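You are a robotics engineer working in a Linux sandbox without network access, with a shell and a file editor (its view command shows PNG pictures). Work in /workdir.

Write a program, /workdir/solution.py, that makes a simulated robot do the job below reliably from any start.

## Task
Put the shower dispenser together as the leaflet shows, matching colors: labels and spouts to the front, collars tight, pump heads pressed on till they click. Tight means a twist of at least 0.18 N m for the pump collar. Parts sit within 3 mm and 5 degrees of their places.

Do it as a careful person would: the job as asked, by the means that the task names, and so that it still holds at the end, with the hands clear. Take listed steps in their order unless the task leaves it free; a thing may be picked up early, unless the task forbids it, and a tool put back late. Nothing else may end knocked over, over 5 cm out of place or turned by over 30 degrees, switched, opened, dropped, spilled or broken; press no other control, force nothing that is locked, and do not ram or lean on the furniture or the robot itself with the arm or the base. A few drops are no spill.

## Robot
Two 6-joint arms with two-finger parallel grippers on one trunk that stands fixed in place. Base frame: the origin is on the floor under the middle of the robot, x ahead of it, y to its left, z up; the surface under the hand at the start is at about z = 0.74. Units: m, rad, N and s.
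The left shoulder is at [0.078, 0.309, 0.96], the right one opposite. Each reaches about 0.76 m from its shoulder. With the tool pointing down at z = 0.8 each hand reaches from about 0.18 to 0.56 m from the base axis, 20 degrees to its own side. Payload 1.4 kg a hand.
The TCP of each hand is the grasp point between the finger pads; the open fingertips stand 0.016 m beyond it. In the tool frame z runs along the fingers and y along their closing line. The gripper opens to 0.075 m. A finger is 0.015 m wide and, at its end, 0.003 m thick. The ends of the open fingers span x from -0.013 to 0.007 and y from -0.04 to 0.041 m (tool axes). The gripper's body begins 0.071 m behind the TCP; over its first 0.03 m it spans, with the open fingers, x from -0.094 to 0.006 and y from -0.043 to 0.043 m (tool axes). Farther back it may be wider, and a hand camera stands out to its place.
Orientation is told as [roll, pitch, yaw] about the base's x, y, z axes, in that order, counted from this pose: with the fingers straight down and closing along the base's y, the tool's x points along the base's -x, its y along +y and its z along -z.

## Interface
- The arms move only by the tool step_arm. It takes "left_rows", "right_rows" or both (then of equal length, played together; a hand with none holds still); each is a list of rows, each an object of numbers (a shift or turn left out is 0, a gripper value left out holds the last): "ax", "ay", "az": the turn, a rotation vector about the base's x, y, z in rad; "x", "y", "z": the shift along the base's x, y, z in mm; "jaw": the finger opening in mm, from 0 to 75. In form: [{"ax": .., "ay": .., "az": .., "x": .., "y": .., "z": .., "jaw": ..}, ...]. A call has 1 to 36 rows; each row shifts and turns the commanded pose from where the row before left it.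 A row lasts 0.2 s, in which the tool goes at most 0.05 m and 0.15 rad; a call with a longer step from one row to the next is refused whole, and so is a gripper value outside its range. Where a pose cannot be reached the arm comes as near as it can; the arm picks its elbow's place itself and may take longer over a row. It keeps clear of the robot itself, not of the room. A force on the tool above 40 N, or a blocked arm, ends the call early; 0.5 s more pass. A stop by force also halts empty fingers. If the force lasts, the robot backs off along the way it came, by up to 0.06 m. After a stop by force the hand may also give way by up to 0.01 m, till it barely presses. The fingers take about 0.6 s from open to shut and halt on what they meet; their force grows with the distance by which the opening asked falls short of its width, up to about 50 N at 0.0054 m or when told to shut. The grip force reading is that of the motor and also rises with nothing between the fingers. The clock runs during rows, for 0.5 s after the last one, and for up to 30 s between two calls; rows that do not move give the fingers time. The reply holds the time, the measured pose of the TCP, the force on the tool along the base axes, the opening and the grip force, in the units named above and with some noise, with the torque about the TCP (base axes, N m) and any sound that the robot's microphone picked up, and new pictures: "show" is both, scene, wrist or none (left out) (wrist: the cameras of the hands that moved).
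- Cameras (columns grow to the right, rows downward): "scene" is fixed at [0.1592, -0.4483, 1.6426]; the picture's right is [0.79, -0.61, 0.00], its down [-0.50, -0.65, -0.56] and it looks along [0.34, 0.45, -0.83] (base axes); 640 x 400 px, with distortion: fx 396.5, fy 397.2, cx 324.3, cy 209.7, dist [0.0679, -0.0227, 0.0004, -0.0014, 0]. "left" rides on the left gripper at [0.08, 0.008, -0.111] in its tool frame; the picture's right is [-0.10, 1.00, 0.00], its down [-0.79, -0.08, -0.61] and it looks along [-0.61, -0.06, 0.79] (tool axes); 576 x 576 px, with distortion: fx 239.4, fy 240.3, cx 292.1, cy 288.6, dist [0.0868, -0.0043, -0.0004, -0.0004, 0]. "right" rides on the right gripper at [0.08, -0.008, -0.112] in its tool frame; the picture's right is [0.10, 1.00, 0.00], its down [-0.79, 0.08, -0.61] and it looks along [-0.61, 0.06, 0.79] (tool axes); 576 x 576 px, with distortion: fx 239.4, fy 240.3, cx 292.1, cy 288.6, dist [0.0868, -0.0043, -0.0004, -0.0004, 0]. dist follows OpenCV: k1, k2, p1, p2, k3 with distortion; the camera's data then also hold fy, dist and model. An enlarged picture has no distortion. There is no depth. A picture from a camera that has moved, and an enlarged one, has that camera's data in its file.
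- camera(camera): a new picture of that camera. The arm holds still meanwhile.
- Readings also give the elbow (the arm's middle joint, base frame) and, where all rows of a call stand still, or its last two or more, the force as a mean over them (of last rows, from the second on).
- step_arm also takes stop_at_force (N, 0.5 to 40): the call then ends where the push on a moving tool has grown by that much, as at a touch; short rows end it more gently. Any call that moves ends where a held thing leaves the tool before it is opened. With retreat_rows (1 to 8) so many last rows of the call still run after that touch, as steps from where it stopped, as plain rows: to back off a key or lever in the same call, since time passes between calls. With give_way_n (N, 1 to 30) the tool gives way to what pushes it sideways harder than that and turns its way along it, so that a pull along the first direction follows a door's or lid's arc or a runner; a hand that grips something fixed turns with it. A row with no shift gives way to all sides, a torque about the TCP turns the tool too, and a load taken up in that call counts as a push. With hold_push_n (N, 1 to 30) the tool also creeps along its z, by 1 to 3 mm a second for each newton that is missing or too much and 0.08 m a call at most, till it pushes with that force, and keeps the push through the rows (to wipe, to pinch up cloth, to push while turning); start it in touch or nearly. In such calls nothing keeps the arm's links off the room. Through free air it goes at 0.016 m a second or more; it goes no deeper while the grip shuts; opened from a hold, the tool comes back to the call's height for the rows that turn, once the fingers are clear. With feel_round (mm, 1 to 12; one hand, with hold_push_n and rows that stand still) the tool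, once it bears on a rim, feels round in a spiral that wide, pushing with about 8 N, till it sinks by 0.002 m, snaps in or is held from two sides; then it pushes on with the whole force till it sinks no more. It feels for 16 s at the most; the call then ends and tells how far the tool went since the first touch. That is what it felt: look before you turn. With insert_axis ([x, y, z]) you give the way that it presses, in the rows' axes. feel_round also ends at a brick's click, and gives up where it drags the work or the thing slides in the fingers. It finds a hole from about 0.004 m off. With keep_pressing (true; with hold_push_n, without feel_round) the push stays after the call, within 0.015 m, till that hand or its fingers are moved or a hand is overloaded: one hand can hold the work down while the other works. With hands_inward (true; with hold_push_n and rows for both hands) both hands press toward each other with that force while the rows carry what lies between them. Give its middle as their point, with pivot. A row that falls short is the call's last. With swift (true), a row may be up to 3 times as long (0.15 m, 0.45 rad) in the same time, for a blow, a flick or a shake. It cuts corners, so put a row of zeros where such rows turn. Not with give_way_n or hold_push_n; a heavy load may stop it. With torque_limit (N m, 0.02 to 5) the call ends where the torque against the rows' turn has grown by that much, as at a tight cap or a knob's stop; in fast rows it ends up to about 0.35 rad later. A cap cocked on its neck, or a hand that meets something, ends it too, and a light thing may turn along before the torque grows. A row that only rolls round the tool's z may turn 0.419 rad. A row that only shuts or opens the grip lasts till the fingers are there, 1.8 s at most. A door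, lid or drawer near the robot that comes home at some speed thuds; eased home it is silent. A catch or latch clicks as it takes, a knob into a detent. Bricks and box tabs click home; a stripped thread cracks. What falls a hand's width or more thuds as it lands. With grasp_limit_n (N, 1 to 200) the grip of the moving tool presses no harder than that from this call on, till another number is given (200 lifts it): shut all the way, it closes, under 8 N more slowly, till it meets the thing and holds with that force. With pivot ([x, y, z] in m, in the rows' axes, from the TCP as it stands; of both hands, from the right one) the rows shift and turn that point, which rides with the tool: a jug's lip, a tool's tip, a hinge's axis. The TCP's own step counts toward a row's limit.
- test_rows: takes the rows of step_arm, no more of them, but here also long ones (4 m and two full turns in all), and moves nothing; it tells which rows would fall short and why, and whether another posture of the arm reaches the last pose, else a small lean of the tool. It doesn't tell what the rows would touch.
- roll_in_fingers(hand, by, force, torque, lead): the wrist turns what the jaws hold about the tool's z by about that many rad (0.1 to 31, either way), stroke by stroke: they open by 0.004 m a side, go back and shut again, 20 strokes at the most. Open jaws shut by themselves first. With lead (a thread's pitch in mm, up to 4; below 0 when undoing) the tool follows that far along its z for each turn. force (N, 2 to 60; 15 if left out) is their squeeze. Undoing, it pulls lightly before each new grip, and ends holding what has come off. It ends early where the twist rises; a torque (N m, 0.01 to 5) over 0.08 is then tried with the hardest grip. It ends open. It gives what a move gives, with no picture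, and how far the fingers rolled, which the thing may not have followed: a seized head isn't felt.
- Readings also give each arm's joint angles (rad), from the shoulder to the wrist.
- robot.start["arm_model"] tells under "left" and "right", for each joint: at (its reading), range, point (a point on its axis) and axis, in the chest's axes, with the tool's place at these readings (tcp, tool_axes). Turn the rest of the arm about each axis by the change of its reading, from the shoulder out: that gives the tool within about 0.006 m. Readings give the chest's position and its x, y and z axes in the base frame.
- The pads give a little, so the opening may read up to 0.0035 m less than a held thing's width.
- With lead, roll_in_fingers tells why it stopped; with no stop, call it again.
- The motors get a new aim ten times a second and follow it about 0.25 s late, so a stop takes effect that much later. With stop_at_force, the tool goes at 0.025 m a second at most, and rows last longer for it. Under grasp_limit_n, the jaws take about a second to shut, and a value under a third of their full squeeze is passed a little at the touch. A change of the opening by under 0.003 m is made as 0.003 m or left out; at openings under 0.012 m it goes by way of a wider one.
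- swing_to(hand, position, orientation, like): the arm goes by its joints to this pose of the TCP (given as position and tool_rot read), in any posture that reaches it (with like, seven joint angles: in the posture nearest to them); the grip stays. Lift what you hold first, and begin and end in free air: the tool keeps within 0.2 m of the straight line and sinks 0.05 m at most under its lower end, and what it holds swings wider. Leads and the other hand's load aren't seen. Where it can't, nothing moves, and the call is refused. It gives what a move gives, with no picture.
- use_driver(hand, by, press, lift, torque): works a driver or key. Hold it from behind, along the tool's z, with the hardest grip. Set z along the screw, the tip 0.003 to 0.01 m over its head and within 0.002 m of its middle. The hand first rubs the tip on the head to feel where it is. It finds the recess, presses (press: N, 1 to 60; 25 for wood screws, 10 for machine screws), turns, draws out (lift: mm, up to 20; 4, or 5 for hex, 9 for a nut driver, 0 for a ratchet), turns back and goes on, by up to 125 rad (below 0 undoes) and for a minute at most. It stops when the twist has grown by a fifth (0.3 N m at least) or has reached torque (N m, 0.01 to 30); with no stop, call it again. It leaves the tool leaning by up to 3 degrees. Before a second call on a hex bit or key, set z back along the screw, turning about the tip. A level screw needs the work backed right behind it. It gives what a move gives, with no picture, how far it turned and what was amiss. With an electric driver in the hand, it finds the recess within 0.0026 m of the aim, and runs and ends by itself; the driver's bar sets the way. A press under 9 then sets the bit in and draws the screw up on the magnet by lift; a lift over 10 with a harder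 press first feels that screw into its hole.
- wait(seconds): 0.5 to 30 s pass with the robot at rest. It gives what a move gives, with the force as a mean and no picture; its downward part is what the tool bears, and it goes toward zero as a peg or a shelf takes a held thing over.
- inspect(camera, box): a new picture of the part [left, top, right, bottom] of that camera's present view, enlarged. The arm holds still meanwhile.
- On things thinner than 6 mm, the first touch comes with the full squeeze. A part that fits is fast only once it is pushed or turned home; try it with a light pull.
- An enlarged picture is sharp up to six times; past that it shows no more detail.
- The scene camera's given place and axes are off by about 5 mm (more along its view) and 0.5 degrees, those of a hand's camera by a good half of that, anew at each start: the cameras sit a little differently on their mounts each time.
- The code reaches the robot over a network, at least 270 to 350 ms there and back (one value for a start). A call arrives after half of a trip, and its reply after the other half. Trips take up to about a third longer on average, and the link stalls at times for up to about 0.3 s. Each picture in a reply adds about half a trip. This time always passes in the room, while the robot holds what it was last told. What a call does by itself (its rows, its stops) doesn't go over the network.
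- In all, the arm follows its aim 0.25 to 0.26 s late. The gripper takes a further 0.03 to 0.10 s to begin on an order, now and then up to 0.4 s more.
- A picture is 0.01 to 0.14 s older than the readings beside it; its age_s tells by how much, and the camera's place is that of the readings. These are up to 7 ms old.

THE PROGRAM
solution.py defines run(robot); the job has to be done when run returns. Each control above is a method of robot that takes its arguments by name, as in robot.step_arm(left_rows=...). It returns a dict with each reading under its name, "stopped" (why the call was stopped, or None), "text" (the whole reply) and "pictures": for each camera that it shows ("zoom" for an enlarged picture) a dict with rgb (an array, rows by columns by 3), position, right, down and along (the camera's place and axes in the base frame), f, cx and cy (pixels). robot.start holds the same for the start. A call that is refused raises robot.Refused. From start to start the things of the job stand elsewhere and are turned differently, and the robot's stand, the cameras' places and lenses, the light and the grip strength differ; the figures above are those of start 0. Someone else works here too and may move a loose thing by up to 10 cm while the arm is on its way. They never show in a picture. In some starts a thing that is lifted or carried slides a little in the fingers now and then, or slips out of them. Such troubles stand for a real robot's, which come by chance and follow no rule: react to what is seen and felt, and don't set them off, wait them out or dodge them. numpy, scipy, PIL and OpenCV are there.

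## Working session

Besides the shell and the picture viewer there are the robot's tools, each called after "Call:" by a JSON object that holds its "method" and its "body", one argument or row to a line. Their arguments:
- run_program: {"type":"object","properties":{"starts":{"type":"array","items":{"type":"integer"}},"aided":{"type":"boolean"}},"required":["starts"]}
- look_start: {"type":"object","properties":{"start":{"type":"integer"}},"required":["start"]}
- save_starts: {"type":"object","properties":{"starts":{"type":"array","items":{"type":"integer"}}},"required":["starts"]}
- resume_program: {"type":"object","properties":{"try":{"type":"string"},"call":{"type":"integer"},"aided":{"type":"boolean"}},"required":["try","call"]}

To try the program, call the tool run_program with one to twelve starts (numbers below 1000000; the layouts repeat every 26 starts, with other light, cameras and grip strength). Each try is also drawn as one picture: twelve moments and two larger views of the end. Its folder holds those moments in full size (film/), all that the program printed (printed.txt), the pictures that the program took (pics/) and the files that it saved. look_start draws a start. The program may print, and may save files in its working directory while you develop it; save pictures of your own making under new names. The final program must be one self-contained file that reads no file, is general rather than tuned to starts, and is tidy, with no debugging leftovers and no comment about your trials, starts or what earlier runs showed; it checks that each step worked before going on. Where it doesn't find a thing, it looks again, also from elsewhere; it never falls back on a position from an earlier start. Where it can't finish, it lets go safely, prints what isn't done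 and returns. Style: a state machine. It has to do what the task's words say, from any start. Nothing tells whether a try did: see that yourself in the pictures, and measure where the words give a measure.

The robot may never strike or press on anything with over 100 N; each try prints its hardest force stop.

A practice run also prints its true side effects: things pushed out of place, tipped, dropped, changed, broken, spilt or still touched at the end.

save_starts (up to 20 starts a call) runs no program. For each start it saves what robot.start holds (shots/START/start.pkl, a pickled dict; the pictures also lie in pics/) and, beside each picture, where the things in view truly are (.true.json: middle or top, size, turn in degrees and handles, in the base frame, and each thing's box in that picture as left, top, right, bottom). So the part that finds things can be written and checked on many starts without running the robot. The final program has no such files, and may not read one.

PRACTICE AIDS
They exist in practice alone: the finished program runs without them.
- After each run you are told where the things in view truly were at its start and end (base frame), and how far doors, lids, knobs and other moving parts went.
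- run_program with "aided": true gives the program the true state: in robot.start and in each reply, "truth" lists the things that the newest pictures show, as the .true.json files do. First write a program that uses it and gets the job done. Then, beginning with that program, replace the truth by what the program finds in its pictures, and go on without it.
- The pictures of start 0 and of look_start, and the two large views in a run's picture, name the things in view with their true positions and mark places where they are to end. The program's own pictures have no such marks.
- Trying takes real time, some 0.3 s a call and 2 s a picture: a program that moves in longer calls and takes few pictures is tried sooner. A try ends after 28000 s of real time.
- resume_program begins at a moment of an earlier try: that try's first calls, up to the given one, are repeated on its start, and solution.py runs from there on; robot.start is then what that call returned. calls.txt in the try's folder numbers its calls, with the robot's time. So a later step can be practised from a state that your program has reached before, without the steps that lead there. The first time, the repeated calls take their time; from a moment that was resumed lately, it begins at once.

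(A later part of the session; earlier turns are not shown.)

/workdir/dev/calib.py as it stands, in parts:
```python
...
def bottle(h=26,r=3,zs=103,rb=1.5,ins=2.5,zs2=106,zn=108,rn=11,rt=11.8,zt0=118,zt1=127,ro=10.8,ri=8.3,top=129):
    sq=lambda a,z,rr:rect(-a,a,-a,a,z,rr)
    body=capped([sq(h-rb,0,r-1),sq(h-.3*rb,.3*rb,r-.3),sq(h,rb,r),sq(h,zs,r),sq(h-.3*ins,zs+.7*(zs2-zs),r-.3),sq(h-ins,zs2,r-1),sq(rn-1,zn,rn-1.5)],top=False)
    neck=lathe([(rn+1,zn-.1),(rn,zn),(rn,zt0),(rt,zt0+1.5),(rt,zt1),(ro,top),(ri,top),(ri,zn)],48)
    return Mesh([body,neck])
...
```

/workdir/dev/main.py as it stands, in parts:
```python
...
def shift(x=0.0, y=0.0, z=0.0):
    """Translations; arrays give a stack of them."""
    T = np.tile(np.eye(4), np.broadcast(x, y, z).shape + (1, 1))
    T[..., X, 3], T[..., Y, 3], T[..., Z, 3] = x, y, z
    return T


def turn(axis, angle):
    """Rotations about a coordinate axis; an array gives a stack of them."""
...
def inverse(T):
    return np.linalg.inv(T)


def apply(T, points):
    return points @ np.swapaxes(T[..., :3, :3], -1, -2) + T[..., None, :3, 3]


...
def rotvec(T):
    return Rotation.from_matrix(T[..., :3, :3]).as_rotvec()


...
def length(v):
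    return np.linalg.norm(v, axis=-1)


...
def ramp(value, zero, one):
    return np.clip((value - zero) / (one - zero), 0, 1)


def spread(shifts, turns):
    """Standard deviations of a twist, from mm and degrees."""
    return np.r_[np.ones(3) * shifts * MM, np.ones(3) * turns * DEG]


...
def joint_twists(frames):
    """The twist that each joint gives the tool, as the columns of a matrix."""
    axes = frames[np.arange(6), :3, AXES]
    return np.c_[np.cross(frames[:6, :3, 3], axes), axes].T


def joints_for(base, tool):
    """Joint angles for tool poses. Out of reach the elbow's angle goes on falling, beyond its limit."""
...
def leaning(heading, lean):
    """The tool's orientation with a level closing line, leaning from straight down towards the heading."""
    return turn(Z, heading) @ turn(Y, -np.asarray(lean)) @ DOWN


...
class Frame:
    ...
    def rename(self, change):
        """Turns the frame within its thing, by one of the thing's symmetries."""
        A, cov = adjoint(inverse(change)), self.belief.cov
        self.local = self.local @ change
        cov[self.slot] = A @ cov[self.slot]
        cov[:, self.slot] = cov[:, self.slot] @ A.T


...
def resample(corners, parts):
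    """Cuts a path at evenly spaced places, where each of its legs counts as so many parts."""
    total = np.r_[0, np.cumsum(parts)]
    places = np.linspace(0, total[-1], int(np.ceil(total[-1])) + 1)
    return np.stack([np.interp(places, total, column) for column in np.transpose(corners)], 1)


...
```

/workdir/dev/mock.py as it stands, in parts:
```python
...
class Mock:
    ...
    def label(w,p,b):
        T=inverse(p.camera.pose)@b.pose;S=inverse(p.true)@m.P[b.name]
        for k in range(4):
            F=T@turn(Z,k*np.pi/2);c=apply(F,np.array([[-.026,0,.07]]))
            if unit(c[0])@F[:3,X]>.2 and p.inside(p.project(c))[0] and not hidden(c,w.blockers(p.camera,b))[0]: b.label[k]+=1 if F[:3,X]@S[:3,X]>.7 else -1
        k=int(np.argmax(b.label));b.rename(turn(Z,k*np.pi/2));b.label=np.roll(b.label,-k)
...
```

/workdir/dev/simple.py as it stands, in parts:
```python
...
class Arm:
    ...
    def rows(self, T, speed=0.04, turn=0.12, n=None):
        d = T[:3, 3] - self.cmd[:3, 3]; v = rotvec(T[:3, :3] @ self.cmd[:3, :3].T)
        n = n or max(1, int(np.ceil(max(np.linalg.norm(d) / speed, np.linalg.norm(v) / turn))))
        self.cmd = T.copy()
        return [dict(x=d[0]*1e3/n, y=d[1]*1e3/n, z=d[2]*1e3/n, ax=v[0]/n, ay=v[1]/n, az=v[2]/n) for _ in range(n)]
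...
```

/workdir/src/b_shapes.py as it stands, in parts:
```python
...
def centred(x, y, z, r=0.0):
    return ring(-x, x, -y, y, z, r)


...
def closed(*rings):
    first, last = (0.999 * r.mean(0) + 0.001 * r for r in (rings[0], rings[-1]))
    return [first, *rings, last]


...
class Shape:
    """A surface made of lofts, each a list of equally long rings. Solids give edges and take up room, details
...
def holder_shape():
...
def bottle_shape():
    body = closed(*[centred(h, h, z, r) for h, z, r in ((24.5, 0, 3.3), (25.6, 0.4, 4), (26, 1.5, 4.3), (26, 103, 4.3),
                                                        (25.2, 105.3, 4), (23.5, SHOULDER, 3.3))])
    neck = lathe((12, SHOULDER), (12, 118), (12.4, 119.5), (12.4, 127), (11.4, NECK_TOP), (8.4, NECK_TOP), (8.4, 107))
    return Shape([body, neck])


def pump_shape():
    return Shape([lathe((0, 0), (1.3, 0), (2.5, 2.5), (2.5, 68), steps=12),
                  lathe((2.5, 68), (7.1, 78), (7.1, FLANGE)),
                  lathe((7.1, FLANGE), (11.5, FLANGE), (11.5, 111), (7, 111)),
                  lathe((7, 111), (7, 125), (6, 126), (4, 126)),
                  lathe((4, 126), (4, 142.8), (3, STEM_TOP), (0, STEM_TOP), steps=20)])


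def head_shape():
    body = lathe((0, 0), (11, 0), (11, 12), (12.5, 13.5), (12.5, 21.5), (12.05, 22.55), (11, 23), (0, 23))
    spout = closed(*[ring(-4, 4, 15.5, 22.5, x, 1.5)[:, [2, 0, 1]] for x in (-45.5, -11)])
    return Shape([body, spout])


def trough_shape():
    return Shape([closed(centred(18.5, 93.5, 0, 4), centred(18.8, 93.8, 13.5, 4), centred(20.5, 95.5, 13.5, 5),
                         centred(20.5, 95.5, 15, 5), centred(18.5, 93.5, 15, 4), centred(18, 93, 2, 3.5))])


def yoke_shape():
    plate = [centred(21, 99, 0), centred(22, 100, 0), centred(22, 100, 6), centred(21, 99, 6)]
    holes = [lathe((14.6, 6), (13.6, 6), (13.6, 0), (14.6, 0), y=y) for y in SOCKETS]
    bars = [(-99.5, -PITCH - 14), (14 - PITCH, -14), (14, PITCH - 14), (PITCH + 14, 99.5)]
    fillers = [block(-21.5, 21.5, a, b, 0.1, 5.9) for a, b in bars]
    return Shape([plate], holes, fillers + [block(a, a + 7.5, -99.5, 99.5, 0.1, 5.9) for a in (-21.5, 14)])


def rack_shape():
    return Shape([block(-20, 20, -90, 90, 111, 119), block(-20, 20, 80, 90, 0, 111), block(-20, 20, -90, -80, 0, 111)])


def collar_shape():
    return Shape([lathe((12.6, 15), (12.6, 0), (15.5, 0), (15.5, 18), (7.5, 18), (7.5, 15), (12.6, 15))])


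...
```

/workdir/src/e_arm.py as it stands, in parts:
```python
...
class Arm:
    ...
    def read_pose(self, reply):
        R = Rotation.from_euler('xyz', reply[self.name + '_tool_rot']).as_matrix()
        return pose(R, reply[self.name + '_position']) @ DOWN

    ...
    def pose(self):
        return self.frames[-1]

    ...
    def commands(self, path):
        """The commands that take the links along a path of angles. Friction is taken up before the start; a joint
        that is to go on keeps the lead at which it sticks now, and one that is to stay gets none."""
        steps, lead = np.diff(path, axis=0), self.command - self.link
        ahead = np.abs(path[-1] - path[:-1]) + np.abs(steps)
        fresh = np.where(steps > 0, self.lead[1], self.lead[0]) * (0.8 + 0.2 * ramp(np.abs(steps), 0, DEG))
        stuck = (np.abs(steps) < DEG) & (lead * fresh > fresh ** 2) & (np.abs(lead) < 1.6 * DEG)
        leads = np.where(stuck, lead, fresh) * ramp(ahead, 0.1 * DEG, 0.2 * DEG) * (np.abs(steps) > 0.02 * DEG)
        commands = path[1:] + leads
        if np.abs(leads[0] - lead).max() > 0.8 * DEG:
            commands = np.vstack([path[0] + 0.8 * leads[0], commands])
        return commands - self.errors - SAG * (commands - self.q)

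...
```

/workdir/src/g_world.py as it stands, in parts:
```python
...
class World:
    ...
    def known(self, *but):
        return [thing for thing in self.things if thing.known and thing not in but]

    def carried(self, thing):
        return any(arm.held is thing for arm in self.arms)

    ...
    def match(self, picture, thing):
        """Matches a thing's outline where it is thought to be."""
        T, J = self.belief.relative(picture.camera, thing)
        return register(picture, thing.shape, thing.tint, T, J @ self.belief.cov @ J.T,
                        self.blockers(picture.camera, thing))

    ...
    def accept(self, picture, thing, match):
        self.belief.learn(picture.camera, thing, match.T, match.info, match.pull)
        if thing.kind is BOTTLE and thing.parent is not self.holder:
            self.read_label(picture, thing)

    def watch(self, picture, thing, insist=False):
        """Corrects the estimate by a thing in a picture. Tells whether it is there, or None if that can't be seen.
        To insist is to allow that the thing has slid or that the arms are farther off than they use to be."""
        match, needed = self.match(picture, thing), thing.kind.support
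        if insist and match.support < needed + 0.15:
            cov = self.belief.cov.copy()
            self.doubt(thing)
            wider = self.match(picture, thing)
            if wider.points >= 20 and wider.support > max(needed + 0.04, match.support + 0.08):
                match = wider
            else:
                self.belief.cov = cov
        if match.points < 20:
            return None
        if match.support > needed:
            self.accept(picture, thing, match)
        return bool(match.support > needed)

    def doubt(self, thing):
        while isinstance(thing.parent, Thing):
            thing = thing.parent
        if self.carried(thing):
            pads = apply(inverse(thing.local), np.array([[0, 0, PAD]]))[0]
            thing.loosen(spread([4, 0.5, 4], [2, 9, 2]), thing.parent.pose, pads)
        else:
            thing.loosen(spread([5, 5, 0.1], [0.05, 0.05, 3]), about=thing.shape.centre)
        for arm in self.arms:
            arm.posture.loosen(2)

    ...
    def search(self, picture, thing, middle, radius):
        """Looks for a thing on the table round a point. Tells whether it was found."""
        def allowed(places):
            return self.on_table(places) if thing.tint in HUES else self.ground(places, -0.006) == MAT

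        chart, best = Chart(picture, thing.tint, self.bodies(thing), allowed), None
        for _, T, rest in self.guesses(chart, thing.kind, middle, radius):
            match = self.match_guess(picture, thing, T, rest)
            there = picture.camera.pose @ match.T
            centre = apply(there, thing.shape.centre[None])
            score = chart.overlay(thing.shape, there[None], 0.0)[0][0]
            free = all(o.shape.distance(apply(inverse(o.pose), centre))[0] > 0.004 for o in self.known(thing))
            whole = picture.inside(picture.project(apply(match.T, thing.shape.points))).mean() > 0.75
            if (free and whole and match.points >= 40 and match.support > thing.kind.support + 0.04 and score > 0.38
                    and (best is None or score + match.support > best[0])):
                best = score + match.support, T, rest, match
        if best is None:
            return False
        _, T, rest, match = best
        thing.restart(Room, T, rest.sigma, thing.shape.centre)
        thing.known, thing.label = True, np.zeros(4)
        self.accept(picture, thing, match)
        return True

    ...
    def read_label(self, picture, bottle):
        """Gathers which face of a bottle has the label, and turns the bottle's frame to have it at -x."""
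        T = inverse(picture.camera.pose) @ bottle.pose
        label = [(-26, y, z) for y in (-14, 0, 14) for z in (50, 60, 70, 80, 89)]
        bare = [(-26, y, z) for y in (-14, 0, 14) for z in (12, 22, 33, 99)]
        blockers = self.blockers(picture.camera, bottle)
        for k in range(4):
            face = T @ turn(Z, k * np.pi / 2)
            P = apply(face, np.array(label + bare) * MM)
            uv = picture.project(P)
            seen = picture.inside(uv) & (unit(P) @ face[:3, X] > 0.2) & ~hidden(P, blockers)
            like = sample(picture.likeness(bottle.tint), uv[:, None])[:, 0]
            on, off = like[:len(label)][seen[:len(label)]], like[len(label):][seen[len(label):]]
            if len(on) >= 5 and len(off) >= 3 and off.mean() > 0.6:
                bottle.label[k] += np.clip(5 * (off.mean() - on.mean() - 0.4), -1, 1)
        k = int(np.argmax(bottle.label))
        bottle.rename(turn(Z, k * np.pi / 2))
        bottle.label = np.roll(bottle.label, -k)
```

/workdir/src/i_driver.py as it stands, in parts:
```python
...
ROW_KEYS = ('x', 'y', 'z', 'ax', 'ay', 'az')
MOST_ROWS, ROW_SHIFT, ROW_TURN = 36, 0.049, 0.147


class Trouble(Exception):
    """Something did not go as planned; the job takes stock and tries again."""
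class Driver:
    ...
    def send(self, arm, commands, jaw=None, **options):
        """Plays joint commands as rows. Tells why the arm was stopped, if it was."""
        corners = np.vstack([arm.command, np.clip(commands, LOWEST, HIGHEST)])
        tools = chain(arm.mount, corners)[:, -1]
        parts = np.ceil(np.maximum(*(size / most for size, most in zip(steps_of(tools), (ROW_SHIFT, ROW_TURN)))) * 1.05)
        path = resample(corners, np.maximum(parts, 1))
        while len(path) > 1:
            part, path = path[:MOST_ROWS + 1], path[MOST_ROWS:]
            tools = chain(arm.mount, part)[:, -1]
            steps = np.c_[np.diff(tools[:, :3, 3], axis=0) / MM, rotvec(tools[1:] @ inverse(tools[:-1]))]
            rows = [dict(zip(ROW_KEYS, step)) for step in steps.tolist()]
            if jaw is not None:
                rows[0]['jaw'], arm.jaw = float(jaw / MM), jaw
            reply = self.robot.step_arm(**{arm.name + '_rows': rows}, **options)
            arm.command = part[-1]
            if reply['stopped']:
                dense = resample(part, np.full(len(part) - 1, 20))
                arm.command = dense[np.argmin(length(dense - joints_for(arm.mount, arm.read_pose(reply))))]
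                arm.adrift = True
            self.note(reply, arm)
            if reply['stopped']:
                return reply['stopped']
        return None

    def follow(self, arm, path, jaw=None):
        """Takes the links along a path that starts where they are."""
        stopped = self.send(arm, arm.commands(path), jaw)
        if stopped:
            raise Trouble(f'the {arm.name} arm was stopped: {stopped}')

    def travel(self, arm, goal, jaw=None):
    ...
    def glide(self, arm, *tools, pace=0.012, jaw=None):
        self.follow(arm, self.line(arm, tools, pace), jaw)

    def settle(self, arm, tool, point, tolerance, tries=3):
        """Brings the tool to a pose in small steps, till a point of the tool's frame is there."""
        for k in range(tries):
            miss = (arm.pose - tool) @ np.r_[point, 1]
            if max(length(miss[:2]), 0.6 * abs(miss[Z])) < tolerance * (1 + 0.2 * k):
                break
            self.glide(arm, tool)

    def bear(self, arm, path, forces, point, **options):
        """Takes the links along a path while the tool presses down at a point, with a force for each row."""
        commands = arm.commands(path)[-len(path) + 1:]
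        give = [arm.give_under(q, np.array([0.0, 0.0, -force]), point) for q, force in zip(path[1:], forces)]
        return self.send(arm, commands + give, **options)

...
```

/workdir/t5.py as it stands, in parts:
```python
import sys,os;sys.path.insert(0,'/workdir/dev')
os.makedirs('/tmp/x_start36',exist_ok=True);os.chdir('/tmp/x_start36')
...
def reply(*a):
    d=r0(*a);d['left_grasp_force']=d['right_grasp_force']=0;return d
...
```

```bash
cd /workdir && cp -r src /tmp/src_ctx4 && python3 - <<'E'
import re
def sub(path,old,new,count=1):
    s=open(path).read();assert s.count(old)>=1,(path,old);open(path,'w').write(s.replace(old,new,count))
# shapes
s=open('src/b_shapes.py').read()
a=s.index('def trough_shape');b=s.index('def yoke_shape')
s=s[:a]+'''def trough_shape():
    shape = Shape([closed(centred(19, 94, 0, 3), centred(20.5, 95.5, 1.5, 4.5), centred(20.5, 95.5, 15, 4.5),
                          centred(18.5, 93.5, 15, 3), centred(18.5, 93.5, 2, 3))])
    shape.sharp[:] = False
    return shape


'''+s[b:]
open('src/b_shapes.py','w').write(s)
E
cat > src/f_parts.py <<'E'
# ----------------------------------------------------------------------------------------------------- the parts

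PAD = 6 * MM
OVER_RIM, OVER_WAY = 4.5 * MM, 14 * MM
ALL_ROUND = np.arange(0, 360, 10)


def grips(point, headings, leans, width, merit=0.0):
    """Tool poses in a part's frame that have the pads at a point, the widths they close on, and their merits."""
    heading, lean = (a.ravel() * DEG for a in np.meshgrid(headings, leans))
    tools = shift(*np.array(point) * MM) @ leaning(heading, lean) @ shift(z=-PAD)
    return tools, np.full(len(tools), width * MM), np.full(len(tools), merit)


@dataclass
class Rest:
    """A way to lie on the table: the pose at yaw 0, the yaws to try in a search and how well the pose then holds."""
    pose: np.ndarray
    yaws: np.ndarray
    sigma: np.ndarray


def standing(yaws=(0,), height=0.0, sigma=(0.4, 0.25)):
    return Rest(shift(z=height * MM), np.array(yaws) * DEG, spread([60, 60, sigma[0]], [sigma[1], sigma[1], 8]))


def lying(height, tilt=90, sigma=(6, 6)):
    return Rest(shift(z=height * MM) @ turn(Y, tilt * DEG), np.arange(0, 360, 15) * DEG,
                spread([60, 60, sigma[0]], [sigma[1], sigma[1], 8]))


@dataclass(eq=False)
class Kind:
    """A kind of part."""
    shape: Shape
    size: float                     # of the spot that it makes in a picture
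    support: float                  # the share of its outline that a picture has to show to find it
    rests: list                     # the ways in which it may lie, the usual one first
    holds: list = field(default_factory=list)       # sets of grips, the best first
    yaws: tuple = (0,)              # at which it may be put in its place
    rims: tuple = ((0, 1),)         # on its way down: the heights at which it meets one, and its leeway there, in mm
    lift: float = 0.05              # how far it is lifted straight up
    aside: tuple = (0, 0)           # how far it keeps to the back at its last rim and at its first one, in mm

    def __post_init__(self):
        self.entry = self.rims[0][0] * MM + OVER_WAY
        self.round = len(self.yaws) > 2
        self.foot = self.shape.points[self.shape.points[:, Z] < MM]
        if self.holds:
            self.grips, self.widths, self.merits = (np.concatenate(column) for column in zip(*self.holds))
            self.usual = np.nonzero((self.merits == 0) & (self.grips[:, Z, Z] < -0.6))[0][::3]


UPRIGHT, ANY_LEAN = np.arange(-12, 80, 6), np.arange(-135, 180, 7.5)
SQUARE, FULL_TURN = (0, 90, 180, 270), range(0, 360, 20)
HOLDER = Kind(holder_shape(), 0.12, 0.46, [standing(range(-40, 41, 8), sigma=(0.2, 0.05))])
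RACK = Kind(rack_shape(), 0.07, 0.42, [standing(range(-24, 25, 8), sigma=(0.2, 0.05))])
TROUGH = Kind(trough_shape(), 0.06, 0.5, [standing(range(0, 180, 6))],
              [grips((x, 0, 18.5), (90, 270), UPRIGHT, 2) for x in (-19.5, 19.5)], (0, 180), ((28, 2.5), (6, 1.3)),
              aside=(0.5, -4.5))
BOTTLE = Kind(bottle_shape(), 0.07, 0.42, [standing(range(0, 90, 10), sigma=(4, 3)), lying(26, sigma=(6, 5)),
                                           lying(14, 72)],
              [grips((0, 0, 123), ALL_ROUND, ANY_LEAN, 24)]
              + [grips((0, 0, z), SQUARE, ANY_LEAN, 52, -0.7) for z in (30, 55, 85)], (0,), ((28, 1.2),))
YOKE = Kind(yoke_shape(), 0.06, 0.46, [standing(range(0, 180, 6), 12, (3, 0.4)), standing(range(0, 180, 6))],
            [grips((0, 0, 9), (90, 270), UPRIGHT, 44)], (0, 180), ((22.7, 1.3),))
PUMP = Kind(pump_shape(), 0.025, 0.4, [lying(2.5, 85, (3, 2))],
            [grips((0, 0, 126), ALL_ROUND, UPRIGHT, 14), grips((0, 0, 122), ALL_ROUND, ANY_LEAN, 14, -1.5)],
            FULL_TURN, ((108, 3),), 0.125)
COLLAR = Kind(collar_shape(), 0.03, 0.34, [standing()], [grips((0, 0, 15), ALL_ROUND, UPRIGHT, 31)], FULL_TURN,
              ((42, 3), (8, 1.2)))
HEAD = Kind(head_shape(), 0.028, 0.44, [standing(range(0, 360, 15))],
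            [grips((0, 0, 19), [h for h in ALL_ROUND if abs(np.cos(h * DEG)) > 0.6], UPRIGHT, 25)], (0,), ((10, 0.9),))


class Thing(Frame):
    def __init__(self, belief, name, kind, tint):
        super().__init__(belief, Room, np.eye(4), spread(1, 1))
        self.name, self.kind, self.shape, self.tint = name, kind, kind.shape, tint
        self.known = False
        self.label = np.zeros(4)

    @property
    def points(self):
        return apply(self.pose, self.shape.points)

    @property
    def centre(self):
        return apply(self.pose, self.shape.centre[None])[0]

    @property
    def tilt(self):
        return np.arccos(np.clip(self.pose[Z, Z], -1, 1))

    @property
    def bearers(self):
        """The things that this one rides on, the nearest first."""
        return [self.parent] + self.parent.bearers if isinstance(self.parent, Thing) else []

    @property
    def mislabelled(self):
        """Whether the label has been seen on another face than the one at -x."""
        return self.label.max() > self.label[0] + 0.5

    def face_label(self):
        if self.mislabelled:
            k = int(np.argmax(self.label))
            self.rename(turn(Z, k * np.pi / 2))
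            self.label = np.roll(self.label, -k)


E
python3 - <<'E'
def sub(path,old,new,count=1):
    s=open(path).read();assert s.count(old)>=1,(path,old);open(path,'w').write(s.replace(old,new,count))
import os;os.chdir('/workdir')
g='src/g_world.py'
sub(g,"if thing.kind is BOTTLE and thing.parent is not self.holder:","if thing.kind is BOTTLE:")
sub(g,'''match, needed = self.match(picture, thing), thing.kind.support
        if insist and match.support < needed + 0.15:''','''match, needed = self.match(picture, thing), max(0.31, 0.72 * thing.kind.support)
        if insist and match.support < 0.55:''')
sub(g,"wider.support > max(needed + 0.04, match.support + 0.08)","wider.support > max(needed + 0.05, match.support + 0.08)")
sub(g,'''        while isinstance(thing.parent, Thing):
            thing = thing.parent
        if self.carried(thing):''','''        thing = [thing, *thing.bearers][-1]
        if self.carried(thing):''')
sub(g,"match.support > thing.kind.support + 0.04 and","match.support > thing.kind.support and")
sub(g,'''"""Gathers which face of a bottle has the label, and turns the bottle's frame to have it at -x."""''','''"""Gathers which face of a bottle has the label."""''')
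sub(g,'''        k = int(np.argmax(bottle.label))
        bottle.rename(turn(Z, k * np.pi / 2))
        bottle.label = np.roll(bottle.label, -k)
''','')
sub(g,"return [thing for thing in self.things if thing.known and thing not in but]","return [thing for thing in self.things if thing not in but and all(t.known for t in [thing, *thing.bearers])]")
e='src/e_arm.py'
sub(e,'''        that is to go on keeps the lead at which it sticks now, and one that is to stay gets none."""''','''        that is to go on keeps the lead at which it sticks now, and one that is to stay gets half of that."""''')
sub(e,'''        leads = np.where(stuck, lead, fresh) * ramp(ahead, 0.1 * DEG, 0.2 * DEG) * (np.abs(steps) > 0.02 * DEG)
''','''        moving = (ahead > 0.15 * DEG) & (np.abs(steps) > 0.02 * DEG)
        leads = np.where(moving, np.where(stuck, lead, fresh), np.clip(lead / 2, *(self.lead / 2)))
''')
d='src/i_driver.py'
sub(d,'''MOST_ROWS, ROW_SHIFT, ROW_TURN = 36, 0.049, 0.147
''','''MOST_ROWS, ROW_SHIFT, ROW_TURN = 36, 0.049, 0.147
SCATTER = np.array([0.15, 0.3, 0.3, 0.25, 0.22, 0.2]) * DEG
JOINT_SETS = np.arange(64)[:, None] >> np.arange(6) & 1
''')
sub(d,'''                dense = resample(part, np.full(len(part) - 1, 20))
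                arm.command = dense[np.argmin(length(dense - joints_for(arm.mount, arm.read_pose(reply))))]
                arm.adrift = True
''','''                arm.command, arm.adrift = joints_for(arm.mount, arm.read_pose(reply)), True
''')
s=open(d).read();a=s.index('    def settle(');b=s.index('    def bear(')
s=s[:a]+'''    def nudge(self, arm, tool, points, upright=0.25):
        """A small move that takes points of the tool's frame to where a pose has them; their height counts less.
        Each joint that moves stops a little beside its aim, so it uses as few of them as will do."""
        twists, here = joint_twists(arm.frames), apply(arm.pose, points)
        weights = np.array([1, 1, upright]) / len(points) ** 0.5
        shifts = (twists[:3].T[:, None] + np.cross(twists[3:].T[:, None], here)) * weights
        J = np.vstack([shifts.reshape(6, -1).T, 0.04 * twists[3:], np.diag(0.012 + 0.04 * length(shifts.reshape(6, -1)))])
        wanted = np.r_[((apply(tool, points) - here) * weights).ravel(), 0.04 * rotvec(tool @ inverse(arm.pose)), [0] * 6]
        steps = np.linalg.pinv(J * JOINT_SETS[:, None]) @ wanted
        cost = length(steps @ J.T - wanted) ** 2 + JOINT_SETS @ (SCATTER * length(J.T)) ** 2
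        step = steps[1 + np.argmin(cost[1:])]
        path = np.linspace(arm.q, arm.q + step, 2 + int(np.abs(step).max() / DEG))
        self.follow(arm, path, pause=2)

    def settle(self, arm, tool, point, tolerance):
        """Brings the tool to a pose, till a point of the tool's frame is there."""
        for k in range(5):
            miss = (arm.pose - tool) @ np.r_[point, 1]
            if max(length(miss[:2]), 0.6 * abs(miss[Z])) < tolerance * (1 + 0.1 * k):
                break
            if length(miss) > 0.007:
                self.glide(arm, tool)
            else:
                self.nudge(arm, tool, np.array([point]), 0.6)

'''+s[b:]
open(d,'w').write(s)
sub(d,'''    def follow(self, arm, path, jaw=None):
        """Takes the links along a path that starts where they are."""
        stopped = self.send(arm, arm.commands(path), jaw)
        if stopped:
            raise Trouble(f'the {arm.name} arm was stopped: {stopped}')
''','''    def follow(self, arm, path, jaw=None, pause=0):
        """Takes the links along a path that starts where they are, and gives them some rows to come to rest."""
        commands = arm.commands(path)
        self.send(arm, np.vstack([commands] + [commands[-1]] * pause), jaw)
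''')
sub(d,'''"""Plays joint commands as rows. Tells why the arm was stopped, if it was."""''','''"""Plays joint commands as rows."""''')
sub(d,'''                return reply['stopped']
        return None
''','''                raise Trouble(f"the {arm.name} arm was stopped: {reply['stopped']}")
''')
sub(d,"        return self.send(arm, commands + give, **options)","        self.send(arm, commands + give, **options)")
E
grep -n "stops" src/*.py
```

```text
src/h_planner.py:235:    def move(self, thing, goal, stops=()):
src/h_planner.py:243:        if len(stops):
src/h_planner.py:244:            poses = np.vstack([stop @ turn(Z, np.array(kind.yaws) * DEG) for stop in stops])
src/i_driver.py:92:        Each joint that moves stops a little beside its aim, so it uses as few of them as will do."""
```

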